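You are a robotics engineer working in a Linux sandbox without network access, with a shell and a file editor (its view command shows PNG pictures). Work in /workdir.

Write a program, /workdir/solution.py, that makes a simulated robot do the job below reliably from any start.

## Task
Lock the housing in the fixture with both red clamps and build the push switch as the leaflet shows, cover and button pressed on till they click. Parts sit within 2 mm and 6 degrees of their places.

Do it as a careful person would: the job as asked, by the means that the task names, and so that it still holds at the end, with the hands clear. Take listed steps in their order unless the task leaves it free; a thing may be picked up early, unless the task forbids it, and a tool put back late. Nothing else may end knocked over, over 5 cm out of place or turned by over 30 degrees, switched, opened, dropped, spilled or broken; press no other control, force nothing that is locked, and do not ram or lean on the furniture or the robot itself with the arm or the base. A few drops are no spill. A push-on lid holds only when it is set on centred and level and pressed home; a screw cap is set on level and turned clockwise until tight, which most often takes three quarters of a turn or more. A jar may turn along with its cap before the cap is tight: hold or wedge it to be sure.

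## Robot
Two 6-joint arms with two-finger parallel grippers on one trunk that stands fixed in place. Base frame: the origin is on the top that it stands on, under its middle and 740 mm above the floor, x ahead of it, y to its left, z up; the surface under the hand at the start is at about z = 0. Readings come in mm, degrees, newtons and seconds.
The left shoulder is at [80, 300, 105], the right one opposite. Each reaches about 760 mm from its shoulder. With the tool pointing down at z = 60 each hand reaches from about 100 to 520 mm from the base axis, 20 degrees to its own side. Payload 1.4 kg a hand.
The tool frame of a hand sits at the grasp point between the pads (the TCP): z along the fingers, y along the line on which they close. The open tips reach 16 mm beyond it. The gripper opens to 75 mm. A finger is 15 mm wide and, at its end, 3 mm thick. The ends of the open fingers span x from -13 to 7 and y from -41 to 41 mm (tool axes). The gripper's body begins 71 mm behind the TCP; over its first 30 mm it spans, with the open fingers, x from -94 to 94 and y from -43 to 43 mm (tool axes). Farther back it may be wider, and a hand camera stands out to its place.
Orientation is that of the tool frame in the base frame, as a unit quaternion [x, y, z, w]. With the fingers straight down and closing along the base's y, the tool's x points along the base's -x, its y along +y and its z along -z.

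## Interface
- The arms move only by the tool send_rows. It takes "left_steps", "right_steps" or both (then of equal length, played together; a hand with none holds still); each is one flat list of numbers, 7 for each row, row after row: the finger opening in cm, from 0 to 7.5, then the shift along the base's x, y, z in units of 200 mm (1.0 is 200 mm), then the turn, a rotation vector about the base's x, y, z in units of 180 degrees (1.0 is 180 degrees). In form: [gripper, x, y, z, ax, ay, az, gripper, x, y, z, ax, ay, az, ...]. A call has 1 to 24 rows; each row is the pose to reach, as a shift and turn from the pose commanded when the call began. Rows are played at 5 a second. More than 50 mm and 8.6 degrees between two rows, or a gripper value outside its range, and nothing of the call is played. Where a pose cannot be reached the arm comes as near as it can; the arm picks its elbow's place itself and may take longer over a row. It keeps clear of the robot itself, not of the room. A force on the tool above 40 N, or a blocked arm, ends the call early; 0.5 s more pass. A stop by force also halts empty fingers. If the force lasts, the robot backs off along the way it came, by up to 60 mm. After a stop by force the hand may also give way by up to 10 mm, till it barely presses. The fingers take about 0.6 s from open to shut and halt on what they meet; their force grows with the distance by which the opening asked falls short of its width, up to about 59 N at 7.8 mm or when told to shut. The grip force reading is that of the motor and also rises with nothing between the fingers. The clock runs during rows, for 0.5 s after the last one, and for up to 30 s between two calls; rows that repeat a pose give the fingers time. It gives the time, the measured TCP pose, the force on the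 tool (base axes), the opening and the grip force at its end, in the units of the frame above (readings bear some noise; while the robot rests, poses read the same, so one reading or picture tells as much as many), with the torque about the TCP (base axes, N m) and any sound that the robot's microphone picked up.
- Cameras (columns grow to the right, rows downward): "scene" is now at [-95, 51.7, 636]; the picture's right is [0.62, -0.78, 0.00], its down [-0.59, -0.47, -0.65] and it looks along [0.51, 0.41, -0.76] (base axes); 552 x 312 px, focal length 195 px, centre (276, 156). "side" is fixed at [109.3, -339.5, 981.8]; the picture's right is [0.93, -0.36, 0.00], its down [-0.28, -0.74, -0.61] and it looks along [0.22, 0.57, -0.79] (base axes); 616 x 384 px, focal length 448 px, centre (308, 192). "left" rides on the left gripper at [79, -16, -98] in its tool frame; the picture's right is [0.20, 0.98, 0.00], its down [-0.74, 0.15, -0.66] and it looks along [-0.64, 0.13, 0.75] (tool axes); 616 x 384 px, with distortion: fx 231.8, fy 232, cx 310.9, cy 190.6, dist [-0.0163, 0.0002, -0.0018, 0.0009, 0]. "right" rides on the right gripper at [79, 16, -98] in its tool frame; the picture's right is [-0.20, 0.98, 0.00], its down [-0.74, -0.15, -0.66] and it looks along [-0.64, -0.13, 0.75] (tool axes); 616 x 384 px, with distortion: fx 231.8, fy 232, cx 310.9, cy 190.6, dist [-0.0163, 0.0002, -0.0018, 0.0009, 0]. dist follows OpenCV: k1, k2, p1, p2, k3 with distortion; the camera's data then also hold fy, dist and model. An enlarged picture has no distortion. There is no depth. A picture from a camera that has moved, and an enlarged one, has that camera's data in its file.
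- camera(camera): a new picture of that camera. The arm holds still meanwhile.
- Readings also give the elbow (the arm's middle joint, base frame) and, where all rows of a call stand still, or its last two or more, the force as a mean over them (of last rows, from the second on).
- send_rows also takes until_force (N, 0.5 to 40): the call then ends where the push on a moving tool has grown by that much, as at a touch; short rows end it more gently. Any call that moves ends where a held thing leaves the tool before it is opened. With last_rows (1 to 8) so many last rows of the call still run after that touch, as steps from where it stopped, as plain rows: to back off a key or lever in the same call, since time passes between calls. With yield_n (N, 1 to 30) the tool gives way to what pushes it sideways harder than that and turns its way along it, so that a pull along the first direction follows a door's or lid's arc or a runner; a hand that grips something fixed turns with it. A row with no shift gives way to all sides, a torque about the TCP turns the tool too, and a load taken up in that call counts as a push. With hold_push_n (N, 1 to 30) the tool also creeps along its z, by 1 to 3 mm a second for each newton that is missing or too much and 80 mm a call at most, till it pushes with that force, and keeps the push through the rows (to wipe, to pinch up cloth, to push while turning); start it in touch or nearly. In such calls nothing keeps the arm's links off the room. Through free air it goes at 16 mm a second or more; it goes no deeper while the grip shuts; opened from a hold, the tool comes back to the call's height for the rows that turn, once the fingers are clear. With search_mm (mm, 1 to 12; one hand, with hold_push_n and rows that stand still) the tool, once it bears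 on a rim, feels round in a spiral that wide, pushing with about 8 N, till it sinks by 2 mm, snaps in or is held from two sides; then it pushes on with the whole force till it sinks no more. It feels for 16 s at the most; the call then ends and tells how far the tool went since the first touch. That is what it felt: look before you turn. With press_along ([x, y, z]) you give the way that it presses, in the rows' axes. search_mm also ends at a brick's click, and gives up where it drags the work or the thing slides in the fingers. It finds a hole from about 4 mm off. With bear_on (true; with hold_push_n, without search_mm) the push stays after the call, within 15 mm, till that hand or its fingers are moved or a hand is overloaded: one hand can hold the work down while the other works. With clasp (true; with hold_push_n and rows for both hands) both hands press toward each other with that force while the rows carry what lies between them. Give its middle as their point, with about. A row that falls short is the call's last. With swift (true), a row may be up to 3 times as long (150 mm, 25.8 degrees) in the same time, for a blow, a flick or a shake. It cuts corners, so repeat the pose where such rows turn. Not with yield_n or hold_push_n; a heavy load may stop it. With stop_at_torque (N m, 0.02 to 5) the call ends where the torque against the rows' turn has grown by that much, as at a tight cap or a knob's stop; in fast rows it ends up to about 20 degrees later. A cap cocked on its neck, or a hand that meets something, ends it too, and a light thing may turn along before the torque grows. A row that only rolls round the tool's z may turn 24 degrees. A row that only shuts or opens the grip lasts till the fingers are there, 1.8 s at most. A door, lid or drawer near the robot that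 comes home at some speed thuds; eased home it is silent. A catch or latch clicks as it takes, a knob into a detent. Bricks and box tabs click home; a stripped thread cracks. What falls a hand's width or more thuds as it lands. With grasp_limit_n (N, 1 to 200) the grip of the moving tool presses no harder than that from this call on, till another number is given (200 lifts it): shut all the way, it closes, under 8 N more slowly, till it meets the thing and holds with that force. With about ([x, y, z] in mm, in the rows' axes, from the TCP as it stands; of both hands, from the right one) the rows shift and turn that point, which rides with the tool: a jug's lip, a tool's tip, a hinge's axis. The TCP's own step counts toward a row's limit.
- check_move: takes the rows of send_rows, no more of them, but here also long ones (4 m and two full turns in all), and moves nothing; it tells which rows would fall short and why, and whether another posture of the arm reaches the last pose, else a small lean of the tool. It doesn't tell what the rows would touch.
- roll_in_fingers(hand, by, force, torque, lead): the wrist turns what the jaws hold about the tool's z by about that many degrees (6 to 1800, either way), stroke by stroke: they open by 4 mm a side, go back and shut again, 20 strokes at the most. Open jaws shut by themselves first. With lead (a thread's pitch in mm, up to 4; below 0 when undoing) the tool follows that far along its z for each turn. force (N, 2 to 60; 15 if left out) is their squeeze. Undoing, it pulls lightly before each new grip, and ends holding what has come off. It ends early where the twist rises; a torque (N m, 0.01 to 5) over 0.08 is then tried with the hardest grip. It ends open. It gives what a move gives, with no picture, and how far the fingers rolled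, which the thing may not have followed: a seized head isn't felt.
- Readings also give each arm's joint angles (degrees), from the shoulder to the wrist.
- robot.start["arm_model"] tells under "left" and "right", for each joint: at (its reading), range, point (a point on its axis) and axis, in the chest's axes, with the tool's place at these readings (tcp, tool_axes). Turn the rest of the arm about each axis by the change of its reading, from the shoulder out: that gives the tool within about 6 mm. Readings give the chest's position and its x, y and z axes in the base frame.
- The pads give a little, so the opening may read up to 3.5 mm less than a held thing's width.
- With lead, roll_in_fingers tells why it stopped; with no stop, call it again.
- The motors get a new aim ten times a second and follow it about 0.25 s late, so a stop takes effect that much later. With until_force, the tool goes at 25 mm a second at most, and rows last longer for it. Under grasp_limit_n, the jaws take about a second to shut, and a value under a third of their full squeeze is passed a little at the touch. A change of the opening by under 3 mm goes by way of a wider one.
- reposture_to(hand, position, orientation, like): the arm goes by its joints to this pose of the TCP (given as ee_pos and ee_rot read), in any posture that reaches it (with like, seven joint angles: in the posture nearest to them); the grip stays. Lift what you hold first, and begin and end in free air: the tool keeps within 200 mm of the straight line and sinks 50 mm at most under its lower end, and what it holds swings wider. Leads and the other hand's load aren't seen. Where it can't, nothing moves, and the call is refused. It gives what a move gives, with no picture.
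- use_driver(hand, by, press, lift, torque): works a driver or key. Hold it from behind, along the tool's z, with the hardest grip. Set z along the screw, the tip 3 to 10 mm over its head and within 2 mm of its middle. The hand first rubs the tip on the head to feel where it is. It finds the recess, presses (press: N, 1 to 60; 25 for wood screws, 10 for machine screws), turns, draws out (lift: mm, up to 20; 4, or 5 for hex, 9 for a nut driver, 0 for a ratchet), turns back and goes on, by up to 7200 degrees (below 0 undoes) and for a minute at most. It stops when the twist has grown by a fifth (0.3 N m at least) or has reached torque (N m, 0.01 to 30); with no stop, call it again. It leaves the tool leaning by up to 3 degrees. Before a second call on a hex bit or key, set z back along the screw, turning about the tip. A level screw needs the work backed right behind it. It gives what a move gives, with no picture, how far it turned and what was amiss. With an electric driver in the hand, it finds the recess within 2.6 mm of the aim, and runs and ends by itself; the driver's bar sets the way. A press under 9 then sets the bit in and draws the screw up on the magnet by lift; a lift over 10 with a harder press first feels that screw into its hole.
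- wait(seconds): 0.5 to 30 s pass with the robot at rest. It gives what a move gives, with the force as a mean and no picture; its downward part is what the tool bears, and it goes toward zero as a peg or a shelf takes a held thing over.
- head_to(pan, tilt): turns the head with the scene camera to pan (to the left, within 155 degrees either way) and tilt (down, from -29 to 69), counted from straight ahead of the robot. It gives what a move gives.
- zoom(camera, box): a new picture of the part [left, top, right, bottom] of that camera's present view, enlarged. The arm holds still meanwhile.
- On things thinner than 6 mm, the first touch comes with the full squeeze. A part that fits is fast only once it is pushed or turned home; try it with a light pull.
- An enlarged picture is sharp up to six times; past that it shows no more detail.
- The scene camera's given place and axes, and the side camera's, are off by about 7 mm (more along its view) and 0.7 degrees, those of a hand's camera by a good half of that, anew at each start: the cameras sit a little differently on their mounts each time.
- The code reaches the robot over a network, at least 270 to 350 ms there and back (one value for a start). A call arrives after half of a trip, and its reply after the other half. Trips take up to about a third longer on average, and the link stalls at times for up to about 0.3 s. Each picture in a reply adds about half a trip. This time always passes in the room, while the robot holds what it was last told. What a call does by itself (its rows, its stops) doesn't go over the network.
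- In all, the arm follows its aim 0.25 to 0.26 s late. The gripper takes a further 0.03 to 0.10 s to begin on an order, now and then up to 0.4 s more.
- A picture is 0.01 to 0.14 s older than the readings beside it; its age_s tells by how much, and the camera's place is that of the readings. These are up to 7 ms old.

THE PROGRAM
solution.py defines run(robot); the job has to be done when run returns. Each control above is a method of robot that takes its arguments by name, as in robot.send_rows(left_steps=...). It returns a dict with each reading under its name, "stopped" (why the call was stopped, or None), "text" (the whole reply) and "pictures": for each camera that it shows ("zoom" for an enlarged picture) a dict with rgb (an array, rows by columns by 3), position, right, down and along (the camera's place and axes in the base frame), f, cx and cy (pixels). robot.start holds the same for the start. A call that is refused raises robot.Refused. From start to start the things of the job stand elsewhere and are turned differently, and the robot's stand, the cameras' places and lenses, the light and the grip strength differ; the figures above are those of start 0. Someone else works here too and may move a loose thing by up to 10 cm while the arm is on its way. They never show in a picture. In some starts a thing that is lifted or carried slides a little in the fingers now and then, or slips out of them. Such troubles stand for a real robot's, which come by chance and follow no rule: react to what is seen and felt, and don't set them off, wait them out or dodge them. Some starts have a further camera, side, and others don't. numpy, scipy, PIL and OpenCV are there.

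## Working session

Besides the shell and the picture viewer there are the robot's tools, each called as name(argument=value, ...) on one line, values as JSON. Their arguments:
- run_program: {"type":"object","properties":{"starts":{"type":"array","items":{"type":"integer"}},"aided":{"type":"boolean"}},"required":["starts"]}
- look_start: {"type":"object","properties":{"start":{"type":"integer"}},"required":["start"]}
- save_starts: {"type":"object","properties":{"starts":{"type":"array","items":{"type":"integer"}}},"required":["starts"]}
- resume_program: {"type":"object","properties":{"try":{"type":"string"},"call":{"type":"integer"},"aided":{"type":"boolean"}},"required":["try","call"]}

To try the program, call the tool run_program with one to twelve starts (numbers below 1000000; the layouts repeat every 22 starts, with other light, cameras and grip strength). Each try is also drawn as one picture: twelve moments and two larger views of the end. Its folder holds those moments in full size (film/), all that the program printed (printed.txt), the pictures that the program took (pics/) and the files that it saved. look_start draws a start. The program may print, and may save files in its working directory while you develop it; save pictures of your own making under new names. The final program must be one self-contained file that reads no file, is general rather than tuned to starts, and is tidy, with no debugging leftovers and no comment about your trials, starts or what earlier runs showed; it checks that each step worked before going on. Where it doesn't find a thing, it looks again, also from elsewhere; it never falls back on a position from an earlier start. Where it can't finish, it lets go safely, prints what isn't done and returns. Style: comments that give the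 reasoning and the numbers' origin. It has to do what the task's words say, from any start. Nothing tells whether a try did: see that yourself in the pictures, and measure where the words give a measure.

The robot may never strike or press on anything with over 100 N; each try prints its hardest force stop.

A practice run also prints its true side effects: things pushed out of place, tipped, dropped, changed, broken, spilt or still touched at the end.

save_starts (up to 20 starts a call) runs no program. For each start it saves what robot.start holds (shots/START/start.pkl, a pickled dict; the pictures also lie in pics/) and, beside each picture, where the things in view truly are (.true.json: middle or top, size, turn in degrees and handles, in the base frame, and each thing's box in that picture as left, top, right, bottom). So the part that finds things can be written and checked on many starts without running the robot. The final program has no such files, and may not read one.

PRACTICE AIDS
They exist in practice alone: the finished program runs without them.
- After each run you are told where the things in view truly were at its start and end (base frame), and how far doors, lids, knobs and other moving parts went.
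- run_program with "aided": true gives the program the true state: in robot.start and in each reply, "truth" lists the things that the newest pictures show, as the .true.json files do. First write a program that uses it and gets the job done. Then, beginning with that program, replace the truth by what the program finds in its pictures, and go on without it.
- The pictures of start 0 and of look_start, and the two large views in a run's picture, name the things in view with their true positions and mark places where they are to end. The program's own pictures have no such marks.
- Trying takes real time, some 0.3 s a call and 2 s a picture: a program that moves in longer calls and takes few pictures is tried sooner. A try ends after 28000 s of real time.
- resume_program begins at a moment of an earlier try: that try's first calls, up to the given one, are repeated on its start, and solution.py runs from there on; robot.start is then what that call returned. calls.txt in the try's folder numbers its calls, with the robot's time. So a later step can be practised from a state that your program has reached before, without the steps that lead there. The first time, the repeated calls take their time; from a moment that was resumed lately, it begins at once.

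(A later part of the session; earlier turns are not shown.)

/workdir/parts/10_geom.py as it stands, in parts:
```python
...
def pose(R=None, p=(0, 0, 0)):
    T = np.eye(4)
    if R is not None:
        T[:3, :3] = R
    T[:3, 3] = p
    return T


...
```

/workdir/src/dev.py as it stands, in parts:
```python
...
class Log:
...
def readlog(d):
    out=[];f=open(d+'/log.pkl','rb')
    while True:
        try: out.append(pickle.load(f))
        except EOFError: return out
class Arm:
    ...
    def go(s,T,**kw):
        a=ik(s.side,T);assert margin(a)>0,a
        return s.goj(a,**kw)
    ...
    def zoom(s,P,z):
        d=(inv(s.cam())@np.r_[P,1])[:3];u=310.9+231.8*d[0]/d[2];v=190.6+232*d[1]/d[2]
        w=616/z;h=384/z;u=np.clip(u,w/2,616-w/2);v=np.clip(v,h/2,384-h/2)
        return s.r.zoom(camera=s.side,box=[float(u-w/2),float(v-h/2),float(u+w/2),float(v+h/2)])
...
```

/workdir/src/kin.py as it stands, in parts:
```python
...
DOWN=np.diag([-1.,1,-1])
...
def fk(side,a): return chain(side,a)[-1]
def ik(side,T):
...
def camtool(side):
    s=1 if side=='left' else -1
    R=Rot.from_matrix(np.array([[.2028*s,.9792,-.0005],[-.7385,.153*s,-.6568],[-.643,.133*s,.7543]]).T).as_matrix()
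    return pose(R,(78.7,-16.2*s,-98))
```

run_program(starts=[11,12,13,14,15,16,17,18,19,20,21], aided=true)

```text
start 11: the program ran to its end; ended at 13 s after 14 calls; force stops 0; side effects: none; picture: runs/012_start11/film.png
truly, at the start (base frame, mm): long switch housing middle [567.0, 532.0, 11.0], turned -137.0 degrees; orange mains terminal middle [670.0, 538.0, 13.0], turned -19.0 degrees; green load terminal middle [281.0, 218.0, 13.0], turned -111.0 degrees; contact unit middle [569.0, 361.0, 20.0], turned 8.0 degrees; cord grip middle [275.0, 340.0, 12.0], turned -107.0 degrees; cord grip middle [210.0, 87.0, 12.0], turned 98.0 degrees; pilot lamp middle [338.0, 385.0, 16.0], turned -138.0 degrees; switch cover middle [139.0, 25.0, 10.0], turned 88.0 degrees; button cap middle [234.0, -116.0, 8.0], turned -90.0 degrees; leaflet middle [519.0, -23.0, 133.0], turned -150.0 degrees; right swing clamp middle [324.0, 152.0, 83.0], turned to 0.0 degrees (shut 90.0, open 0.0); left swing clamp middle [442.0, 270.0, 83.0], turned to 0.0 degrees (shut 90.0, open 0.0)
truly, at the end (base frame, mm): long switch housing middle [567.0, 532.0, 11.0], turned -137.0 degrees; orange mains terminal middle [670.0, 538.0, 13.0], turned -19.0 degrees; green load terminal middle [281.0, 218.0, 13.0], turned -111.0 degrees; contact unit middle [569.0, 361.0, 20.0], turned 8.0 degrees; cord grip middle [275.0, 340.0, 12.0], turned -107.0 degrees; cord grip middle [210.0, 87.0, 12.0], turned 98.0 degrees; pilot lamp middle [338.0, 385.0, 16.0], turned -138.0 degrees; switch cover middle [139.0, 25.0, 10.0], turned 88.0 degrees; button cap middle [234.0, -116.0, 8.0], turned -90.0 degrees; right swing clamp middle [324.0, 152.0, 83.0], turned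 to 0.0 degrees (shut 90.0, open 0.0); left swing clamp middle [442.0, 270.0, 83.0], turned to 0.0 degrees (shut 90.0, open 0.0); leaflet middle [519.0, -23.0, 133.0], turned -150.0 degrees
truly, parts that move: right swing clamp turns from 90 (shut) to 0 (open) degrees: 0 at the start, 0 to 0 on the way, 0 at the end; left swing clamp turns from 90 (shut) to 0 (open) degrees: 0 at the start, 0 to 0 on the way, 0 at the end
[  0.2 -43.7  37.2 -26.1   0.   -0.9]
[  0.8 -44.   37.3 -25.8  -0.9  -0.9]
17.128678560256958

start 12: the program ran to its end; ended at 11 s after 14 calls; force stops 0; side effects: none; picture: runs/012_start12/film.png
truly, at the start (base frame, mm): long switch housing middle [540.0, 441.0, 11.0], turned 23.0 degrees; orange mains terminal middle [667.0, 539.0, 13.0], turned -74.0 degrees; green load terminal middle [267.0, 228.0, 13.0], turned 111.0 degrees; contact unit middle [380.0, 353.0, 20.0], turned 11.0 degrees; cord grip middle [201.0, -113.0, 12.0], turned 143.0 degrees; cord grip middle [111.0, 147.0, 12.0], turned 140.0 degrees; pilot lamp middle [639.0, 260.0, 16.0], turned -21.0 degrees; switch cover middle [265.0, 12.0, 10.0], turned -77.0 degrees; button cap middle [90.0, 104.0, 8.0], turned -144.0 degrees; left swing clamp middle [442.0, 270.0, 83.0], turned to 0.0 degrees (shut 90.0, open 0.0); right swing clamp middle [324.0, 152.0, 83.0], turned to 0.0 degrees (shut 90.0, open 0.0); leaflet middle [560.0, -70.0, 133.0], turned -140.0 degrees
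truly, at the end (base frame, mm): long switch housing middle [540.0, 441.0, 11.0], turned 23.0 degrees; orange mains terminal middle [667.0, 539.0, 13.0], turned -74.0 degrees; green load terminal middle [267.0, 228.0, 13.0], turned 111.0 degrees; contact unit middle [380.0, 353.0, 20.0], turned 11.0 degrees; cord grip middle [201.0, -113.0, 12.0], turned 143.0 degrees; cord grip middle [111.0, 147.0, 12.0], turned 140.0 degrees; pilot lamp middle [639.0, 260.0, 16.0], turned -21.0 degrees; switch cover middle [265.0, 12.0, 10.0], turned -77.0 degrees; button cap middle [90.0, 104.0, 8.0], turned -144.0 degrees; right swing clamp middle [324.0, 152.0, 83.0], turned to 0.0 degrees (shut 90.0, open 0.0); left swing clamp middle [442.0, 270.0, 83.0], turned to 0.0 degrees (shut 90.0, open 0.0); leaflet middle [560.0, -70.0, 133.0], turned -140.0 degrees
truly, parts that move: left swing clamp turns from 90 (shut) to 0 (open) degrees: 0 at the start, 0 to 0 on the way, 0 at the end; right swing clamp turns from 90 (shut) to 0 (open) degrees: 0 at the start, 0 to 0 on the way, 0 at the end
[  0.3 -43.7  37.  -25.8  -1.    0.1]
[ -0.2 -43.9  37.3 -25.9   0.9  -0.2]
15.5760178565979

start 13: the program ran to its end; ended at 12 s after 14 calls; force stops 0; side effects: none; picture: runs/012_start13/film.png
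truly, at the start (base frame, mm): long switch housing middle [261.0, 273.0, 11.0], turned 79.0 degrees; orange mains terminal middle [632.0, 439.0, 13.0], turned 55.0 degrees; green load terminal middle [445.0, 64.0, 13.0], turned -176.0 degrees; contact unit middle [513.0, 465.0, 20.0], turned 78.0 degrees; cord grip middle [335.0, 57.0, 12.0], turned 49.0 degrees; cord grip middle [257.0, 42.0, 12.0], turned -114.0 degrees; pilot lamp middle [652.0, 258.0, 16.0], turned -75.0 degrees; switch cover middle [276.0, -102.0, 10.0], turned -123.0 degrees; button cap middle [229.0, 75.0, 8.0], turned 125.0 degrees; left swing clamp middle [442.0, 270.0, 83.0], turned to 0.0 degrees (shut 90.0, open 0.0); right swing clamp middle [324.0, 152.0, 83.0], turned to 0.0 degrees (shut 90.0, open 0.0); leaflet middle [582.0, -25.0, 133.0], turned -134.0 degrees
truly, at the end (base frame, mm): long switch housing middle [261.0, 273.0, 11.0], turned 79.0 degrees; orange mains terminal middle [632.0, 439.0, 13.0], turned 55.0 degrees; green load terminal middle [445.0, 64.0, 13.0], turned -176.0 degrees; contact unit middle [513.0, 465.0, 20.0], turned 78.0 degrees; cord grip middle [335.0, 57.0, 12.0], turned 49.0 degrees; cord grip middle [257.0, 42.0, 12.0], turned -114.0 degrees; pilot lamp middle [652.0, 258.0, 16.0], turned -75.0 degrees; switch cover middle [276.0, -102.0, 10.0], turned -123.0 degrees; button cap middle [229.0, 75.0, 8.0], turned 125.0 degrees; right swing clamp middle [324.0, 152.0, 83.0], turned to 0.0 degrees (shut 90.0, open 0.0); left swing clamp middle [442.0, 270.0, 83.0], turned to 0.0 degrees (shut 90.0, open 0.0)
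truly, parts that move: left swing clamp turns from 90 (shut) to 0 (open) degrees: 0 at the start, 0 to 0 on the way, 0 at the end; right swing clamp turns from 90 (shut) to 0 (open) degrees: 0 at the start, 0 to 0 on the way, 0 at the end
[  0.2 -43.7  36.9 -25.6  -0.8  -0.2]
[  0.1 -43.7  37.  -25.7   0.7  -0.4]
18.16193985939026

start 14: the program ran to its end; ended at 11 s after 14 calls; force stops 0; side effects: none; picture: runs/012_start14/film.png
truly, at the start (base frame, mm): long switch housing middle [416.0, 438.0, 11.0], turned -153.0 degrees; orange mains terminal middle [637.0, 511.0, 13.0], turned 58.0 degrees; green load terminal middle [441.0, 149.0, 13.0], turned -67.0 degrees; contact unit middle [601.0, 269.0, 20.0], turned 71.0 degrees; cord grip middle [141.0, -142.0, 12.0], turned 63.0 degrees; cord grip middle [360.0, 14.0, 12.0], turned -130.0 degrees; switch cover middle [199.0, 29.0, 10.0], turned -91.0 degrees; button cap middle [216.0, -167.0, 8.0], turned -176.0 degrees; left swing clamp middle [442.0, 270.0, 83.0], turned to 0.0 degrees (shut 90.0, open 0.0); right swing clamp middle [324.0, 152.0, 83.0], turned to 0.0 degrees (shut 90.0, open 0.0); leaflet middle [595.0, 2.0, 133.0], turned -145.0 degrees
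truly, at the end (base frame, mm): long switch housing middle [416.0, 438.0, 11.0], turned -153.0 degrees; orange mains terminal middle [637.0, 511.0, 13.0], turned 58.0 degrees; green load terminal middle [441.0, 149.0, 13.0], turned -67.0 degrees; contact unit middle [601.0, 269.0, 20.0], turned 71.0 degrees; cord grip middle [141.0, -142.0, 12.0], turned 63.0 degrees; cord grip middle [360.0, 14.0, 12.0], turned -130.0 degrees; pilot lamp middle [717.0, 473.0, 16.0], turned -82.0 degrees; switch cover middle [199.0, 29.0, 10.0], turned -91.0 degrees; button cap middle [216.0, -167.0, 8.0], turned -176.0 degrees; right swing clamp middle [324.0, 152.0, 83.0], turned to 0.0 degrees (shut 90.0, open 0.0); left swing clamp middle [442.0, 270.0, 83.0], turned to 0.0 degrees (shut 90.0, open 0.0)
truly, parts that move: left swing clamp turns from 90 (shut) to 0 (open) degrees: 0 at the start, 0 to 0 on the way, 0 at the end; right swing clamp turns from 90 (shut) to 0 (open) degrees: 0 at the start, 0 to 0 on the way, 0 at the end
[  0.1 -44.3  36.8 -25.2  -0.3   0.4]
[ -0.2 -43.3  37.  -26.2   0.9  -0.1]
16.20744752883911

start 15: the program ran to its end; ended at 12 s after 14 calls; force stops 0; side effects: none; picture: runs/012_start15/film.png
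truly, at the start (base frame, mm): long switch housing middle [463.0, 528.0, 11.0], turned 75.0 degrees; orange mains terminal middle [260.0, 355.0, 13.0], turned -69.0 degrees; green load terminal middle [410.0, 128.0, 13.0], turned 150.0 degrees; contact unit middle [622.0, 487.0, 20.0], turned 30.0 degrees; cord grip middle [306.0, 77.0, 12.0], turned -144.0 degrees; cord grip middle [190.0, 278.0, 12.0], turned -28.0 degrees; pilot lamp middle [273.0, 285.0, 16.0], turned 112.0 degrees; switch cover middle [256.0, 4.0, 10.0], turned 61.0 degrees; button cap middle [130.0, 10.0, 8.0], turned -25.0 degrees; left swing clamp middle [371.0, 270.0, 83.0], turned to 0.0 degrees (shut 90.0, open 0.0); right swing clamp middle [253.0, 152.0, 83.0], turned to 0.0 degrees (shut 90.0, open 0.0); leaflet middle [513.0, -28.0, 133.0], turned -131.0 degrees
truly, at the end (base frame, mm): long switch housing middle [463.0, 528.0, 11.0], turned 75.0 degrees; orange mains terminal middle [260.0, 355.0, 13.0], turned -69.0 degrees; green load terminal middle [410.0, 128.0, 13.0], turned 150.0 degrees; contact unit middle [622.0, 487.0, 20.0], turned 30.0 degrees; cord grip middle [306.0, 77.0, 12.0], turned -144.0 degrees; cord grip middle [190.0, 278.0, 12.0], turned -28.0 degrees; pilot lamp middle [273.0, 285.0, 16.0], turned 112.0 degrees; switch cover middle [256.0, 4.0, 10.0], turned 61.0 degrees; button cap middle [130.0, 10.0, 8.0], turned -25.0 degrees; right swing clamp middle [253.0, 152.0, 83.0], turned to 0.0 degrees (shut 90.0, open 0.0); left swing clamp middle [371.0, 270.0, 83.0], turned to 0.0 degrees (shut 90.0, open 0.0); leaflet middle [513.0, -28.0, 133.0], turned -131.0 degrees
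truly, parts that move: left swing clamp turns from 90 (shut) to 0 (open) degrees: 0 at the start, 0 to 0 on the way, 0 at the end; right swing clamp turns from 90 (shut) to 0 (open) degrees: 0 at the start, 0 to 0 on the way, 0 at the end
[ -0.1 -44.2  37.1 -25.7  -0.6   0.4]
[  0.1 -43.9  37.  -25.3   0.7  -0.2]
18.08253026008606

start 16: the program ran to its end; ended at 10 s after 14 calls; force stops 0; side effects: none; picture: runs/012_start16/film.png
truly, at the start (base frame, mm): long switch housing middle [331.0, 396.0, 11.0], turned 20.0 degrees; orange mains terminal middle [547.0, 194.0, 13.0], turned -17.0 degrees; green load terminal middle [381.0, 85.0, 15.0], turned -103.0 degrees; contact unit middle [518.0, 344.0, 20.0], turned -15.0 degrees; cord grip middle [211.0, 219.0, 12.0], turned -107.0 degrees; cord grip middle [193.0, 120.0, 12.0], turned 23.0 degrees; pilot lamp middle [460.0, 264.0, 16.0], turned 93.0 degrees; switch cover middle [153.0, -112.0, 10.0], turned -108.0 degrees; button cap middle [182.0, -236.0, 8.0], turned -148.0 degrees; left swing clamp middle [371.0, 199.0, 83.0], turned to 0.0 degrees (shut 90.0, open 0.0); leaflet middle [449.0, -127.0, 133.0], turned -103.0 degrees; right swing clamp middle [253.0, 82.0, 83.0], turned to 0.0 degrees (shut 90.0, open 0.0)
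truly, at the end (base frame, mm): long switch housing middle [331.0, 396.0, 11.0], turned 20.0 degrees; orange mains terminal middle [547.0, 194.0, 13.0], turned -17.0 degrees; green load terminal middle [381.0, 85.0, 15.0], turned -103.0 degrees; contact unit middle [518.0, 344.0, 20.0], turned -15.0 degrees; cord grip middle [211.0, 219.0, 12.0], turned -107.0 degrees; cord grip middle [193.0, 120.0, 12.0], turned 23.0 degrees; pilot lamp middle [460.0, 264.0, 16.0], turned 93.0 degrees; switch cover middle [153.0, -112.0, 10.0], turned -108.0 degrees; button cap middle [182.0, -236.0, 8.0], turned -148.0 degrees; left swing clamp middle [371.0, 199.0, 83.0], turned to 0.0 degrees (shut 90.0, open 0.0); right swing clamp middle [253.0, 82.0, 83.0], turned to 0.0 degrees (shut 90.0, open 0.0); leaflet middle [449.0, -127.0, 133.0], turned -103.0 degrees
truly, parts that move: left swing clamp turns from 90 (shut) to 0 (open) degrees: 0 at the start, 0 to 0 on the way, 0 at the end; right swing clamp turns from 90 (shut) to 0 (open) degrees: 0 at the start, 0 to 0 on the way, 0 at the end
[  0.6 -43.9  37.2 -25.9  -0.4   0.1]
[  0.3 -43.9  37.1 -25.9   0.5  -0.5]
16.06885528564453

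start 17: the program ran to its end; ended at 12 s after 14 calls; force stops 0; side effects: none; picture: runs/012_start17/film.png
truly, at the start (base frame, mm): long switch housing middle [712.0, 473.0, 11.0], turned -25.0 degrees; orange mains terminal middle [613.0, 435.0, 13.0], turned 127.0 degrees; green load terminal middle [250.0, -7.0, 13.0], turned -51.0 degrees; contact unit middle [534.0, 190.0, 20.0], turned -47.0 degrees; cord grip middle [213.0, 25.0, 12.0], turned 113.0 degrees; cord grip middle [197.0, 144.0, 12.0], turned 162.0 degrees; pilot lamp middle [646.0, 275.0, 16.0], turned -15.0 degrees; switch cover middle [135.0, 64.0, 10.0], turned 39.0 degrees; button cap middle [135.0, 204.0, 8.0], turned -26.0 degrees; left swing clamp middle [442.0, 270.0, 83.0], turned to 0.0 degrees (shut 90.0, open 0.0); right swing clamp middle [324.0, 152.0, 83.0], turned to 0.0 degrees (shut 90.0, open 0.0); leaflet middle [564.0, 2.0, 133.0], turned -141.0 degrees
truly, at the end (base frame, mm): long switch housing middle [712.0, 473.0, 11.0], turned -25.0 degrees; orange mains terminal middle [613.0, 435.0, 13.0], turned 127.0 degrees; green load terminal middle [250.0, -7.0, 13.0], turned -51.0 degrees; contact unit middle [534.0, 190.0, 20.0], turned -47.0 degrees; cord grip middle [213.0, 25.0, 12.0], turned 113.0 degrees; cord grip middle [197.0, 144.0, 12.0], turned 162.0 degrees; pilot lamp middle [646.0, 275.0, 16.0], turned -15.0 degrees; switch cover middle [135.0, 64.0, 10.0], turned 39.0 degrees; button cap middle [135.0, 204.0, 8.0], turned -26.0 degrees; right swing clamp middle [324.0, 152.0, 83.0], turned to 0.0 degrees (shut 90.0, open 0.0); left swing clamp middle [442.0, 270.0, 83.0], turned to 0.0 degrees (shut 90.0, open 0.0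); leaflet middle [564.0, 2.0, 133.0], turned -141.0 degrees
truly, parts that move: left swing clamp turns from 90 (shut) to 0 (open) degrees: 0 at the start, 0 to 0 on the way, 0 at the end; right swing clamp turns from 90 (shut) to 0 (open) degrees: 0 at the start, 0 to 0 on the way, 0 at the end
[ -0.4 -44.   37.2 -26.1  -0.1   0.7]
[  0.6 -44.5  37.8 -25.9  -0.8  -1. ]
15.114677906036377

start 18: the program ran to its end; ended at 12 s after 14 calls; force stops 0; side effects: none; picture: runs/012_start18/film.png
truly, at the start (base frame, mm): long switch housing middle [97.0, 98.0, 11.0], turned 58.0 degrees; orange mains terminal middle [197.0, -207.0, 13.0], turned 85.0 degrees; green load terminal middle [525.0, -251.0, 13.0], turned 175.0 degrees; contact unit middle [127.0, -131.0, 20.0], turned 63.0 degrees; cord grip middle [369.0, -42.0, 12.0], turned 34.0 degrees; cord grip middle [733.0, -338.0, 12.0], turned 58.0 degrees; pilot lamp middle [155.0, 186.0, 16.0], turned 5.0 degrees; switch cover middle [767.0, -407.0, 10.0], turned -141.0 degrees; button cap middle [301.0, -515.0, 8.0], turned 90.0 degrees; right swing clamp middle [413.0, -242.0, 83.0], turned to 0.0 degrees (shut 90.0, open 0.0); left swing clamp middle [296.0, -124.0, 83.0], turned to 0.0 degrees (shut 90.0, open 0.0); leaflet middle [601.0, -60.0, 133.0], turned -44.0 degrees
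truly, at the end (base frame, mm): long switch housing middle [97.0, 98.0, 11.0], turned 58.0 degrees; orange mains terminal middle [197.0, -207.0, 13.0], turned 85.0 degrees; green load terminal middle [525.0, -251.0, 13.0], turned 175.0 degrees; contact unit middle [127.0, -131.0, 20.0], turned 63.0 degrees; cord grip middle [369.0, -42.0, 12.0], turned 34.0 degrees; cord grip middle [733.0, -338.0, 12.0], turned 58.0 degrees; pilot lamp middle [155.0, 186.0, 16.0], turned 5.0 degrees; switch cover middle [767.0, -407.0, 10.0], turned -141.0 degrees; button cap middle [301.0, -515.0, 8.0], turned 90.0 degrees; left swing clamp middle [296.0, -124.0, 83.0], turned to 0.0 degrees (shut 90.0, open 0.0); right swing clamp middle [413.0, -242.0, 83.0], turned to 0.0 degrees (shut 90.0, open 0.0); leaflet middle [601.0, -60.0, 133.0], turned -44.0 degrees
truly, parts that move: right swing clamp turns from 90 (shut) to 0 (open) degrees: 0 at the start, 0 to 0 on the way, 0 at the end; left swing clamp turns from 90 (shut) to 0 (open) degrees: 0 at the start, 0 to 0 on the way, 0 at the end
[ -0.6 -44.   37.3 -25.9  -0.4   1.2]
[  0.  -43.8  37.1 -26.1   0.7  -0.4]
15.21149730682373

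start 19: the program ran to its end; ended at 11 s after 14 calls; force stops 0; side effects: none; picture: runs/012_start19/film.png
truly, at the start (base frame, mm): long switch housing middle [602.0, 338.0, 11.0], turned -16.0 degrees; orange mains terminal middle [668.0, 587.0, 13.0], turned 13.0 degrees; green load terminal middle [426.0, 86.0, 13.0], turned -75.0 degrees; contact unit middle [595.0, 507.0, 20.0], turned -58.0 degrees; cord grip middle [165.0, 2.0, 12.0], turned -2.0 degrees; cord grip middle [202.0, 244.0, 12.0], turned -103.0 degrees; pilot lamp middle [349.0, 328.0, 16.0], turned 150.0 degrees; switch cover middle [229.0, 52.0, 10.0], turned 136.0 degrees; button cap middle [100.0, -13.0, 8.0], turned -170.0 degrees; left swing clamp middle [442.0, 270.0, 83.0], turned to 0.0 degrees (shut 90.0, open 0.0); right swing clamp middle [324.0, 152.0, 83.0], turned to 0.0 degrees (shut 90.0, open 0.0); leaflet middle [602.0, -27.0, 133.0], turned -134.0 degrees
truly, at the end (base frame, mm): long switch housing middle [602.0, 338.0, 11.0], turned -16.0 degrees; orange mains terminal middle [668.0, 587.0, 13.0], turned 13.0 degrees; green load terminal middle [426.0, 86.0, 13.0], turned -75.0 degrees; contact unit middle [595.0, 507.0, 20.0], turned -58.0 degrees; cord grip middle [165.0, 2.0, 12.0], turned -2.0 degrees; cord grip middle [202.0, 244.0, 12.0], turned -103.0 degrees; pilot lamp middle [349.0, 328.0, 16.0], turned 150.0 degrees; switch cover middle [229.0, 52.0, 10.0], turned 136.0 degrees; button cap middle [100.0, -13.0, 8.0], turned -170.0 degrees; right swing clamp middle [324.0, 152.0, 83.0], turned to 0.0 degrees (shut 90.0, open 0.0); left swing clamp middle [442.0, 270.0, 83.0], turned to 0.0 degrees (shut 90.0, open 0.0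)
truly, parts that move: left swing clamp turns from 90 (shut) to 0 (open) degrees: 0 at the start, 0 to 0 on the way, 0 at the end; right swing clamp turns from 90 (shut) to 0 (open) degrees: 0 at the start, 0 to 0 on the way, 0 at the end
[  0.3 -44.1  37.  -25.9  -0.6  -0.3]
[ -0.7 -44.3  37.3 -25.6   0.5   0.1]
15.189131021499634

start 20: the program ran to its end; ended at 11 s after 14 calls; force stops 0; side effects: none; picture: runs/012_start20/film.png
truly, at the start (base frame, mm): long switch housing middle [781.0, 487.0, 11.0], turned -98.0 degrees; orange mains terminal middle [630.0, 487.0, 13.0], turned -120.0 degrees; green load terminal middle [293.0, 262.0, 13.0], turned -3.0 degrees; contact unit middle [589.0, 591.0, 20.0], turned 27.0 degrees; cord grip middle [418.0, 132.0, 12.0], turned -41.0 degrees; cord grip middle [299.0, 5.0, 12.0], turned -170.0 degrees; pilot lamp middle [377.0, 416.0, 16.0], turned 137.0 degrees; switch cover middle [155.0, 74.0, 10.0], turned -130.0 degrees; button cap middle [212.0, -80.0, 8.0], turned -138.0 degrees; left swing clamp middle [442.0, 270.0, 83.0], turned to 0.0 degrees (shut 90.0, open 0.0); right swing clamp middle [324.0, 152.0, 83.0], turned to 0.0 degrees (shut 90.0, open 0.0); leaflet middle [574.0, -31.0, 133.0], turned -140.0 degrees
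truly, at the end (base frame, mm): long switch housing middle [781.0, 487.0, 11.0], turned -98.0 degrees; orange mains terminal middle [630.0, 487.0, 13.0], turned -120.0 degrees; green load terminal middle [293.0, 262.0, 13.0], turned -3.0 degrees; contact unit middle [589.0, 591.0, 20.0], turned 27.0 degrees; cord grip middle [418.0, 132.0, 12.0], turned -41.0 degrees; cord grip middle [299.0, 5.0, 12.0], turned -170.0 degrees; pilot lamp middle [377.0, 416.0, 16.0], turned 137.0 degrees; switch cover middle [155.0, 74.0, 10.0], turned -130.0 degrees; button cap middle [212.0, -80.0, 8.0], turned -138.0 degrees; right swing clamp middle [324.0, 152.0, 83.0], turned to 0.0 degrees (shut 90.0, open 0.0); left swing clamp middle [442.0, 270.0, 83.0], turned to 0.0 degrees (shut 90.0, open 0.0); leaflet middle [574.0, -31.0, 133.0], turned -140.0 degrees
truly, parts that move: left swing clamp turns from 90 (shut) to 0 (open) degrees: 0 at the start, 0 to 0 on the way, 0 at the end; right swing clamp turns from 90 (shut) to 0 (open) degrees: 0 at the start, 0 to 0 on the way, 0 at the end
[  0.4 -44.1  37.5 -26.2  -0.9   0. ]
[  0.3 -44.   37.3 -25.9   0.1  -0.8]
14.624912023544312

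start 21: the program ran to its end; ended at 12 s after 14 calls; force stops 0; side effects: none; picture: runs/012_start21/film.png
truly, at the start (base frame, mm): long switch housing middle [265.0, -337.0, 11.0], turned -86.0 degrees; orange mains terminal middle [-11.0, -94.0, 13.0], turned -75.0 degrees; green load terminal middle [290.0, -33.0, 13.0], turned 147.0 degrees; contact unit middle [133.0, 119.0, 20.0], turned 149.0 degrees; cord grip middle [425.0, -326.0, 12.0], turned -113.0 degrees; cord grip middle [578.0, -489.0, 12.0], turned -96.0 degrees; pilot lamp middle [150.0, -17.0, 16.0], turned 141.0 degrees; switch cover middle [670.0, -380.0, 10.0], turned 62.0 degrees; button cap middle [504.0, -503.0, 8.0], turned 36.0 degrees; leaflet middle [550.0, -4.0, 133.0], turned -48.0 degrees; left swing clamp middle [225.0, -124.0, 83.0], turned to 0.0 degrees (shut 90.0, open 0.0); right swing clamp middle [343.0, -242.0, 83.0], turned to 0.0 degrees (shut 90.0, open 0.0)
truly, at the end (base frame, mm): long switch housing middle [265.0, -337.0, 11.0], turned -86.0 degrees; orange mains terminal middle [-11.0, -94.0, 13.0], turned -75.0 degrees; green load terminal middle [290.0, -33.0, 13.0], turned 147.0 degrees; contact unit middle [133.0, 119.0, 20.0], turned 149.0 degrees; cord grip middle [425.0, -326.0, 12.0], turned -113.0 degrees; cord grip middle [578.0, -489.0, 12.0], turned -96.0 degrees; pilot lamp middle [150.0, -17.0, 16.0], turned 141.0 degrees; switch cover middle [670.0, -380.0, 10.0], turned 62.0 degrees; button cap middle [504.0, -503.0, 8.0], turned 36.0 degrees; right swing clamp middle [343.0, -242.0, 83.0], turned to 0.0 degrees (shut 90.0, open 0.0); left swing clamp middle [225.0, -124.0, 83.0], turned to 0.0 degrees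 (shut 90.0, open 0.0); leaflet middle [550.0, -4.0, 133.0], turned -48.0 degrees
truly, parts that move: left swing clamp turns from 90 (shut) to 0 (open) degrees: 0 at the start, 0 to 0 on the way, 0 at the end; right swing clamp turns from 90 (shut) to 0 (open) degrees: 0 at the start, 0 to 0 on the way, 0 at the end
[ -1.  -43.9  37.5 -26.1  -0.1   1.2]
[ -1.5 -43.6  37.  -26.    0.3   1.7]
18.568304777145386
```

```bash
cd /workdir && cat > mktruth.py <<'E'
import sys,glob,json;sys.path.insert(0,'src')
from dev import *
import cv2
np.set_printoptions(precision=1,suppress=True,linewidth=170)
L={}
for d in glob.glob('runs/01[12]_start*'):
    s=int(d.split('start')[1]);T={}
    for n,k,r in readlog(d):
        for t in r.get('truth') or []: T[(t['name'],tuple(t['centre']))]=t
    L[s]=[{k:v for k,v in t.items() if k!='box'} for t in T.values()]
    if len(T)!=12: print(s,len(T),sorted(t['name'][:8] for t in L[s]))
    for t in L[s]:
        if t.get('tilt'): print(s,t)
json.dump(L,open('layouts.json','w'))
for a in ([0,-48.8,42.6,-26.5,-.8,.3],[0,-47,42.8,-25.6,0,0],[13.5,-45.4,42.1,-25.4,.3,-14.2],[-57.7,-43.3,49.1,-18.8,22.1,-22.8],[-55.3,-56.5,52,-27.1,19.1,-24.7],[-29,-61.8,53.9,-27.3,-3.5,-36],[-69.2,-63,56.2,-24.6,29.2,-42.5],[-100.9,-57.7,58.1,-18.7,42,-48.9]):
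    a=np.array(a);a[0]=0;T=fk('left',a);print((T@camtool('left'))[:3,3]-[60,300,0],T[:3,3]-[60,300,0],(T@[94,0,-85,1])[:3]-[60,300,0])
ims=[]
for s in (8,18):
    d=glob.glob(f'runs/01[12]_start{s}')[0];Z=[r['pictures']['zoom'] for n,k,r in readlog(d) if n=='zoom'][:9]
    print([(p['f'],p['cx'],p['cy'],p['rgb'].shape) for p in Z[:5]]);ims.append(np.vstack([np.hstack([p['rgb'] for p in Z[j*3:j*3+3]]) for j in range(3)])[:,:,::-1])
cv2.imwrite('v/a.png',ims[0]);cv2.imwrite('v/b.png',ims[1])
E
python3 mktruth.py
```

```text
6 11 ['button c', 'contact ', 'cord gri', 'cord gri', 'green lo', 'leaflet', 'left swi', 'long swi', 'pilot la', 'right sw', 'switch c']
16 {'name': 'green load terminal', 'centre': [381.0, 85.0, 15.0], 'size': [22.0, 29.0, 25.0], 'yaw': -103.0, 'tilt': 90, 'foot_top_z': [0.0, 29.0]}
[ 32.  -17.8 179.2] [151.2  -2.6 139. ] [ 26.2  -1.9 159.8]
[ 31.1 -16.2 178.4] [148.1   0.  132.4] [ 24.3   0.  159.5]
[ 33.6  14.8 180.6] [151.1  11.7 133.2] [ 30.3  34.3 164.1]
[  0.5  55.9 183.4] [ 99.1  78.4 107. ] [ -6.1  80.1 177.6]
[  5.   56.9 160. ] [123.3  71.8 117.1] [  1.7  81.1 151.7]
[ 16.9  54.7 141. ] [131.9  15.7 104.9] [ 22.8  76.  127.7]
[-14.   95.3 176.1] [ 99.9 107.1 121.8] [-14.1 121.  175.5]
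[-23.9 106.5 208.7] [ 69.9 135.9 128.7] [-23.5 131.7 214.3]
[(724.1, 828.0, 468.0, (312, 552, 3)), (724.1, 276.0, 468.0, (312, 552, 3)), (724.1, -276.0, 468.0, (312, 552, 3)), (724.1, 828.0, 156.0, (312, 552, 3)), (724.1, 276.0, 156.0, (312, 552, 3))]
[(607.1, 828.0, 468.0, (312, 552, 3)), (607.1, 276.0, 468.0, (312, 552, 3)), (607.1, -276.0, 468.0, (312, 552, 3)), (607.1, 828.0, 156.0, (312, 552, 3)), (607.1, 276.0, 156.0, (312, 552, 3))]
```

View /workdir/v/a.png

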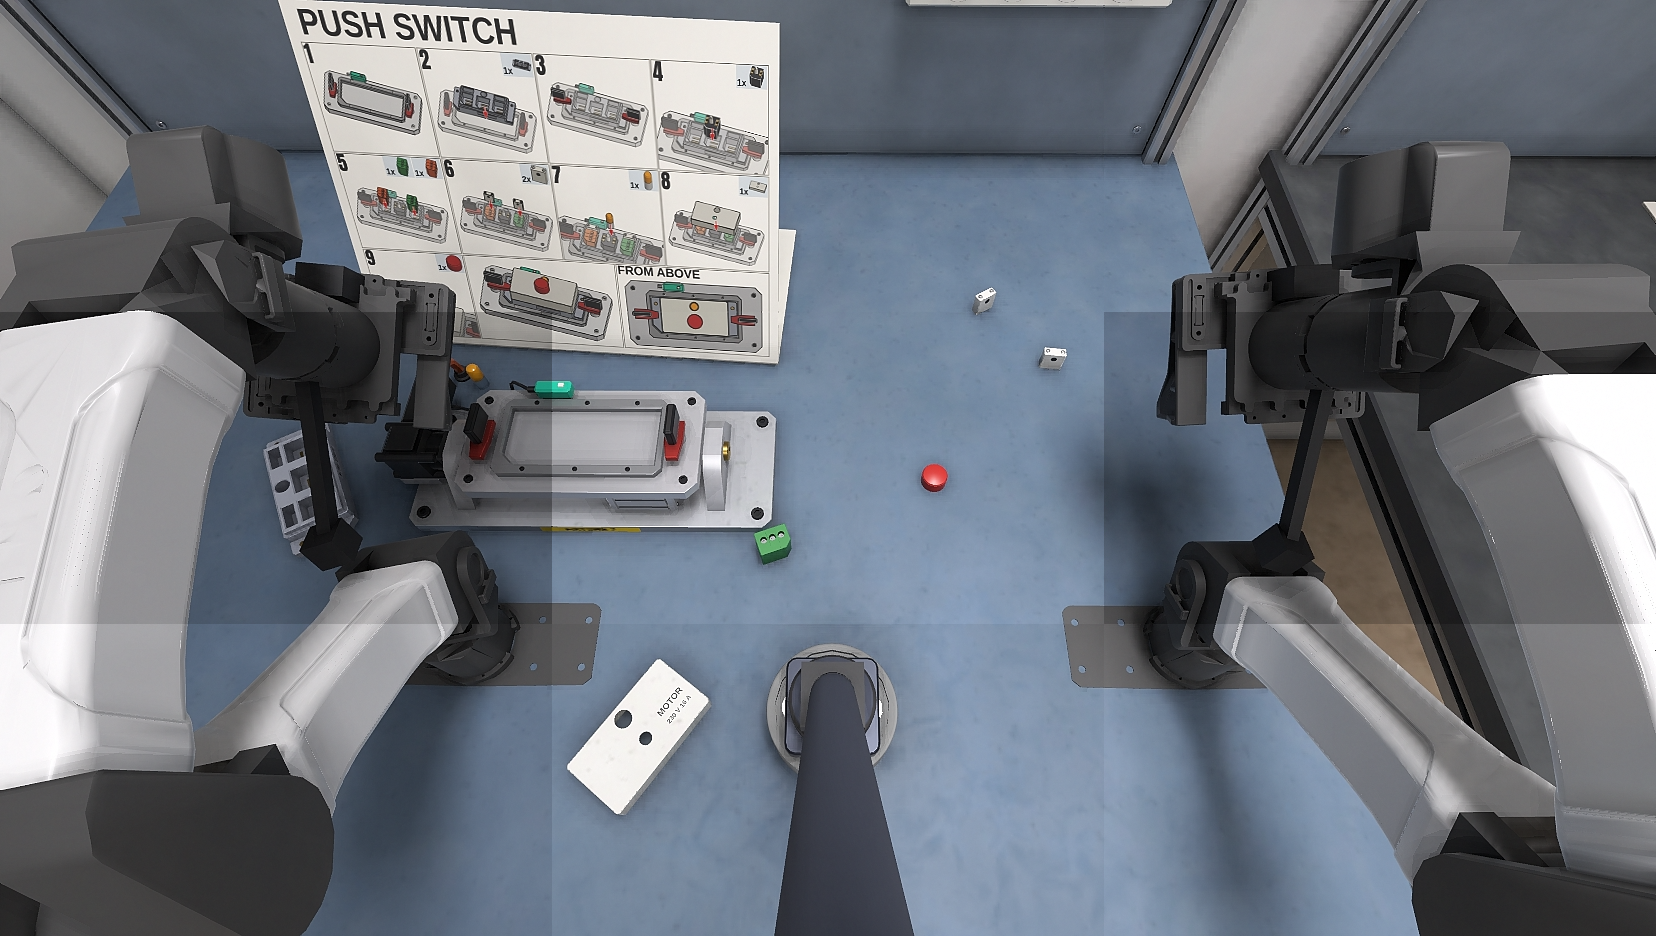

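View /workdir/v/b.png

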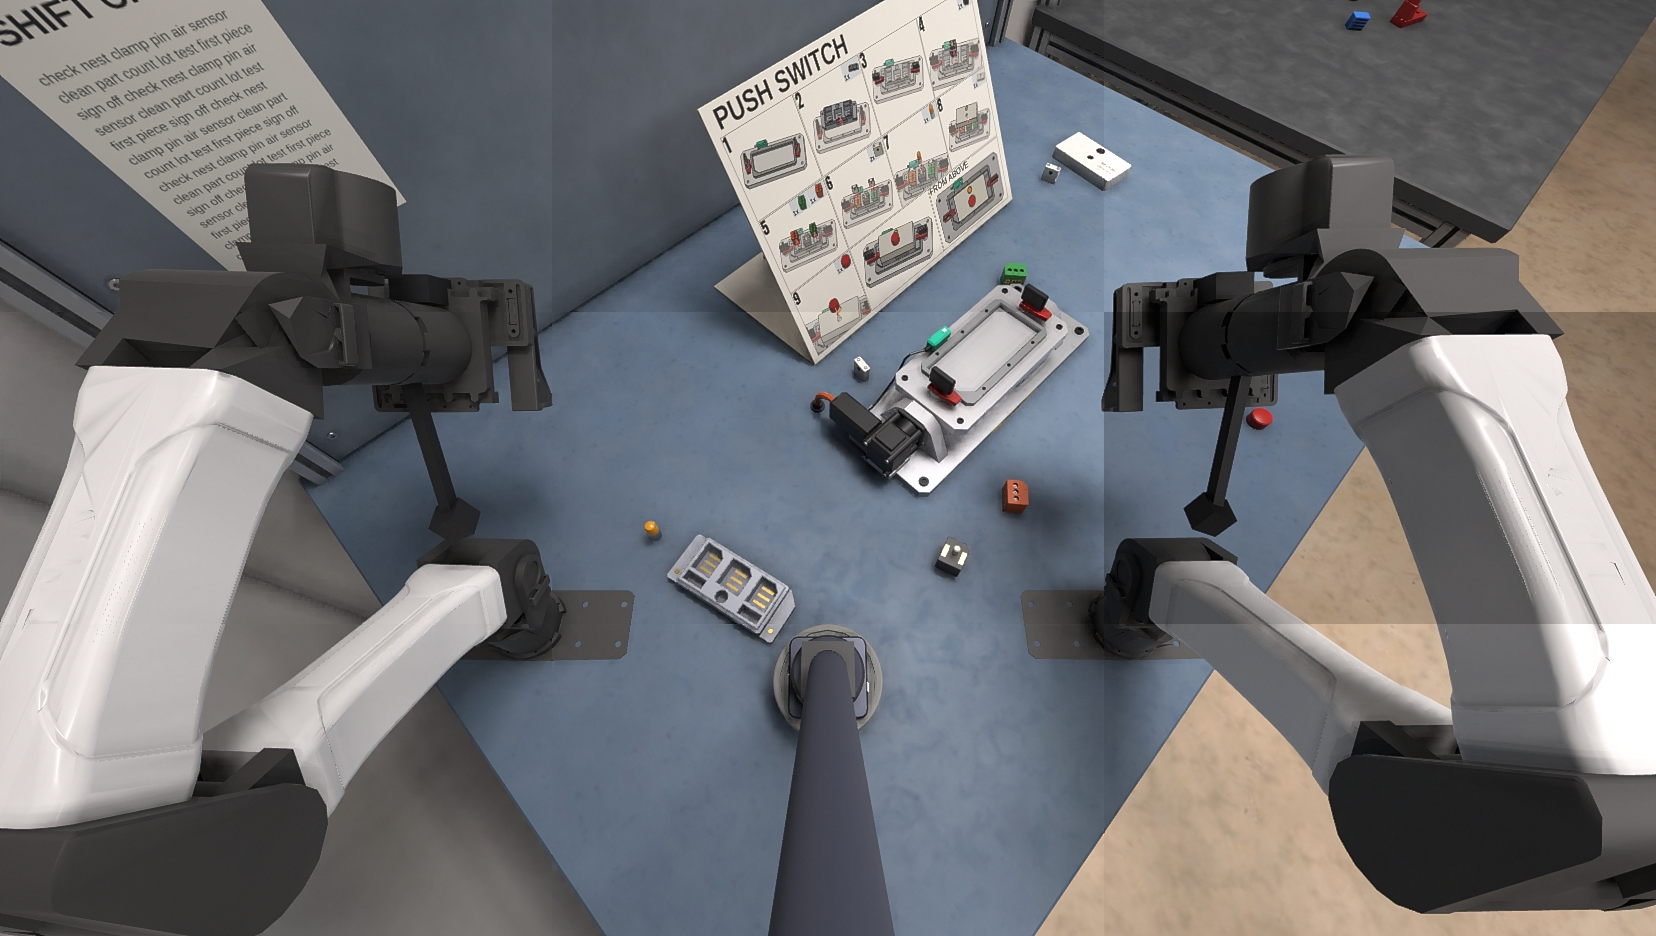

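```bash
cd /workdir
cat > solution.py <<'E'
import sys;sys.path.insert(0,'/workdir/src')
from dev import *
np.set_printoptions(precision=2,suppress=True,linewidth=170)
def extra(r): return [l for l in r['text'].split('\n') if not l.startswith(('left_','right_','chest','head','clock','left joints','truth'))]
def run(robot):
    robot=Log(robot);L=Arm(robot,'left');L.grip=0
    def rel(Ts):
        rows=[]
        for T in Ts: rows+=[7.5,*((T[:3,3]-L.cmd[:3,3])/200),*(Rot.from_matrix(T[:3,:3]@L.cmd[:3,:3].T).as_rotvec()/np.pi)]
        return [float(x) for x in rows]
    def show(tag): print(tag,'cmd',L.cmd[:3,3],'at',L.T[:3,3],'dq',ik('left',L.cmd)-L.a,'F',L.f,L.last['left_torque'],extra(L.last),L.last['clock'])
    L.go(pose(DOWN,(380,400,150)))
    for P in ([(380,420,150)],[(150,300,130),(380,420,150)],[(700,420,150),(380,420,150)]):
        t=time.time();r=robot.check_move(left_steps=rel([pose(DOWN,p) for p in P]));print({k:v for k,v in r.items() if k not in('truth',)},time.time()-t)
    L.go(pose(DOWN,(380,400,50)));show('hover')
    for z in (30,20,15,10,0,-10,-20,-30,-40,-20,30): L.go(pose(DOWN,(380,400,z)),hold=2);show(z)
    L.rows([pose(DOWN,(380,400,z)) for z in range(25,-60,-5)],until_force=10);show('until')
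    L.cmd=L.T.copy();L.rows([L.cmd]*3);show('zero')
    L.rows([pose(None,(0,0,30))@L.cmd]*3);show('up30')
    L.rows([pose(None,(0,0,-z))@L.cmd for z in range(10,200,10)]);show('deep')
    L.cmd=L.T.copy();L.rows([L.cmd]*3);show('zero')
    L.rows([pose(None,(0,0,z))@L.cmd for z in (30,60,90,90)]);show('up90')
    L.rows([pose(None,(z,0,0))@L.cmd for z in range(30,300,30)]);show('far')
    L.cmd=L.T.copy();L.rows([L.cmd]*3);show('zero')
    L.rows([pose(None,(-z,0,0))@L.cmd for z in (30,60,90,90)]);show('back')
E
```

```text
(no output)
```

run_program(starts=[0], aided=true)

```text
start 0: the program crashed; ended at 33 s after 23 calls; force stops 1, the hardest at 44 N; side effects: none; picture: runs/013_start0/film.png
truly, at the start (base frame, mm): long switch housing middle [477.0, 576.0, 11.0], turned 173.0 degrees; orange mains terminal middle [598.0, 337.0, 13.0], turned 164.0 degrees; green load terminal middle [214.0, -23.0, 13.0], turned -57.0 degrees; contact unit middle [488.0, 197.0, 20.0], turned -150.0 degrees; cord grip middle [415.0, 125.0, 12.0], turned 173.0 degrees; cord grip middle [215.0, 177.0, 12.0], turned -44.0 degrees; pilot lamp middle [683.0, 332.0, 16.0], turned 21.0 degrees; switch cover middle [207.0, 296.0, 10.0], turned -114.0 degrees; button cap middle [203.0, 67.0, 8.0], turned 105.0 degrees; left swing clamp middle [442.0, 270.0, 83.0], turned to 0.0 degrees (shut 90.0, open 0.0); right swing clamp middle [324.0, 152.0, 83.0], turned to 0.0 degrees (shut 90.0, open 0.0); leaflet middle [538.0, -27.0, 133.0], turned -136.0 degrees
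truly, at the end (base frame, mm): long switch housing middle [477.0, 576.0, 11.0], turned 173.0 degrees; orange mains terminal middle [598.0, 337.0, 13.0], turned 164.0 degrees; green load terminal middle [214.0, -23.0, 13.0], turned -57.0 degrees; contact unit middle [488.0, 197.0, 20.0], turned -150.0 degrees; cord grip middle [415.0, 125.0, 12.0], turned 173.0 degrees; cord grip middle [215.0, 177.0, 12.0], turned -44.0 degrees; pilot lamp middle [683.0, 332.0, 16.0], turned 21.0 degrees; switch cover middle [207.0, 296.0, 10.0], turned -114.0 degrees; button cap middle [203.0, 67.0, 8.0], turned 105.0 degrees; left swing clamp middle [442.0, 270.0, 83.0], turned to 0.0 degrees (shut 90.0, open 0.0); right swing clamp middle [324.0, 152.0, 83.0], turned to 0.0 degrees (shut 90.0, open 0.0); leaflet middle [538.0, -27.0, 133.0], turned -136.0 degrees
truly, parts that move: left swing clamp turns from 90 (shut) to 0 (open) degrees: 0 at the start, 0 to 0 on the way, 0 at the end; right swing clamp turns from 90 (shut) to 0 (open) degrees: 0 at the start, 0 to 0 on the way, 0 at the end
-0.14 -0.2  -0.36  0.26  0.1  -0.56] F [-3.3 -0.6 -1.6] [0.03, -0.03, 0.05] [] 19.8
STOP stopped in row 9 (left hand): the force on the tool changed by as much as was asked; the commanded pose now lies on the row's line, as far along as the tool got
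until cmd [380. 400. -55.] at [382.  401.1  15.8] dq [ -0.24   7.23   6.66 -13.     0.2   -0.46] F [-1.6 -1.2  1.2] [0.02, -0.06, 0.09] ["stopped in row 9 (left hand): the force on the tool changed by as much as was asked; the commanded pose now lies on the row's line, as far along as the tool got"] 22.5
zero cmd [382.  401.1  15.8] at [381.9 400.6  15.9] dq [ 0.08 -0.09 -0.04 -0.09 -0.03  0.01] F [-1.8 -0.4 -1. ] [-0.01, -0.09, 0.05] [] 23.9
up30 cmd [382.  401.1  45.8] at [376.6 398.5  35.2] dq [ 0.18 -1.55 -0.6  -0.26 -0.03 -0.09] F [ 1.5 -0.1 -2.7] [-0.01, -0.04, 0.04] [] 25.3
STOP stopped in row 14 (left hand): the force on the tool passed its limit at 44 N (the readings are from after the stop); the commanded pose is now the measured one
deep cmd [ 382.   401.1 -144.2] at [380.  404.1  14.6] dq [  0.18  20.39   8.56 -28.27  -1.43   0.21] F [ 0.3 -1.   2.5] [0.07, 0.05, -0.08] ['stops so far: 1, the hardest at 44 N', 'stopped in row 14 (left hand): the force on the tool passed its limit at 44 N (the readings are from after the stop); the commanded pose is now the measured one'] 28.7
zero cmd [380.  404.1  14.6] at [379.8 404.1  15. ] dq [ 0.01  0.1  -0.   -0.05  0.06  0.13] F [-0.7  0.1  4.2] [0.01, 0.01, 0.05] ['stops so far: 1, the hardest at 44 N'] 30.1
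up90 cmd [380.  404.1 104.6] at [375.7 402.6  88.8] dq [-0.09 -1.26 -2.14  1.24  0.36  0.03] F [-1.1 -0.9 -2.4] [0.09, -0.03, -0.02] ['stops so far: 1, the hardest at 44 N'] 31.7
Traceback (most recent call last):
  File "solution.py", line 23, in run
    L.rows([pose(None,(z,0,0))@L.cmd for z in range(30,300,30)]);show('far')
                                                                 ~~~~^^^^^^^
  File "solution.py", line 11, in show
    def show(tag): print(tag,'cmd',L.cmd[:3,3],'at',L.T[:3,3],'dq',ik('left',L.cmd)-L.a,'F',L.f,L.last['left_torque'],extra(L.last),L.last['clock'])
                                                                   ~~~~~~~~~~~~~~~~^~~~
TypeError: unsupported operand type(s) for -: 'NoneType' and 'float'
```

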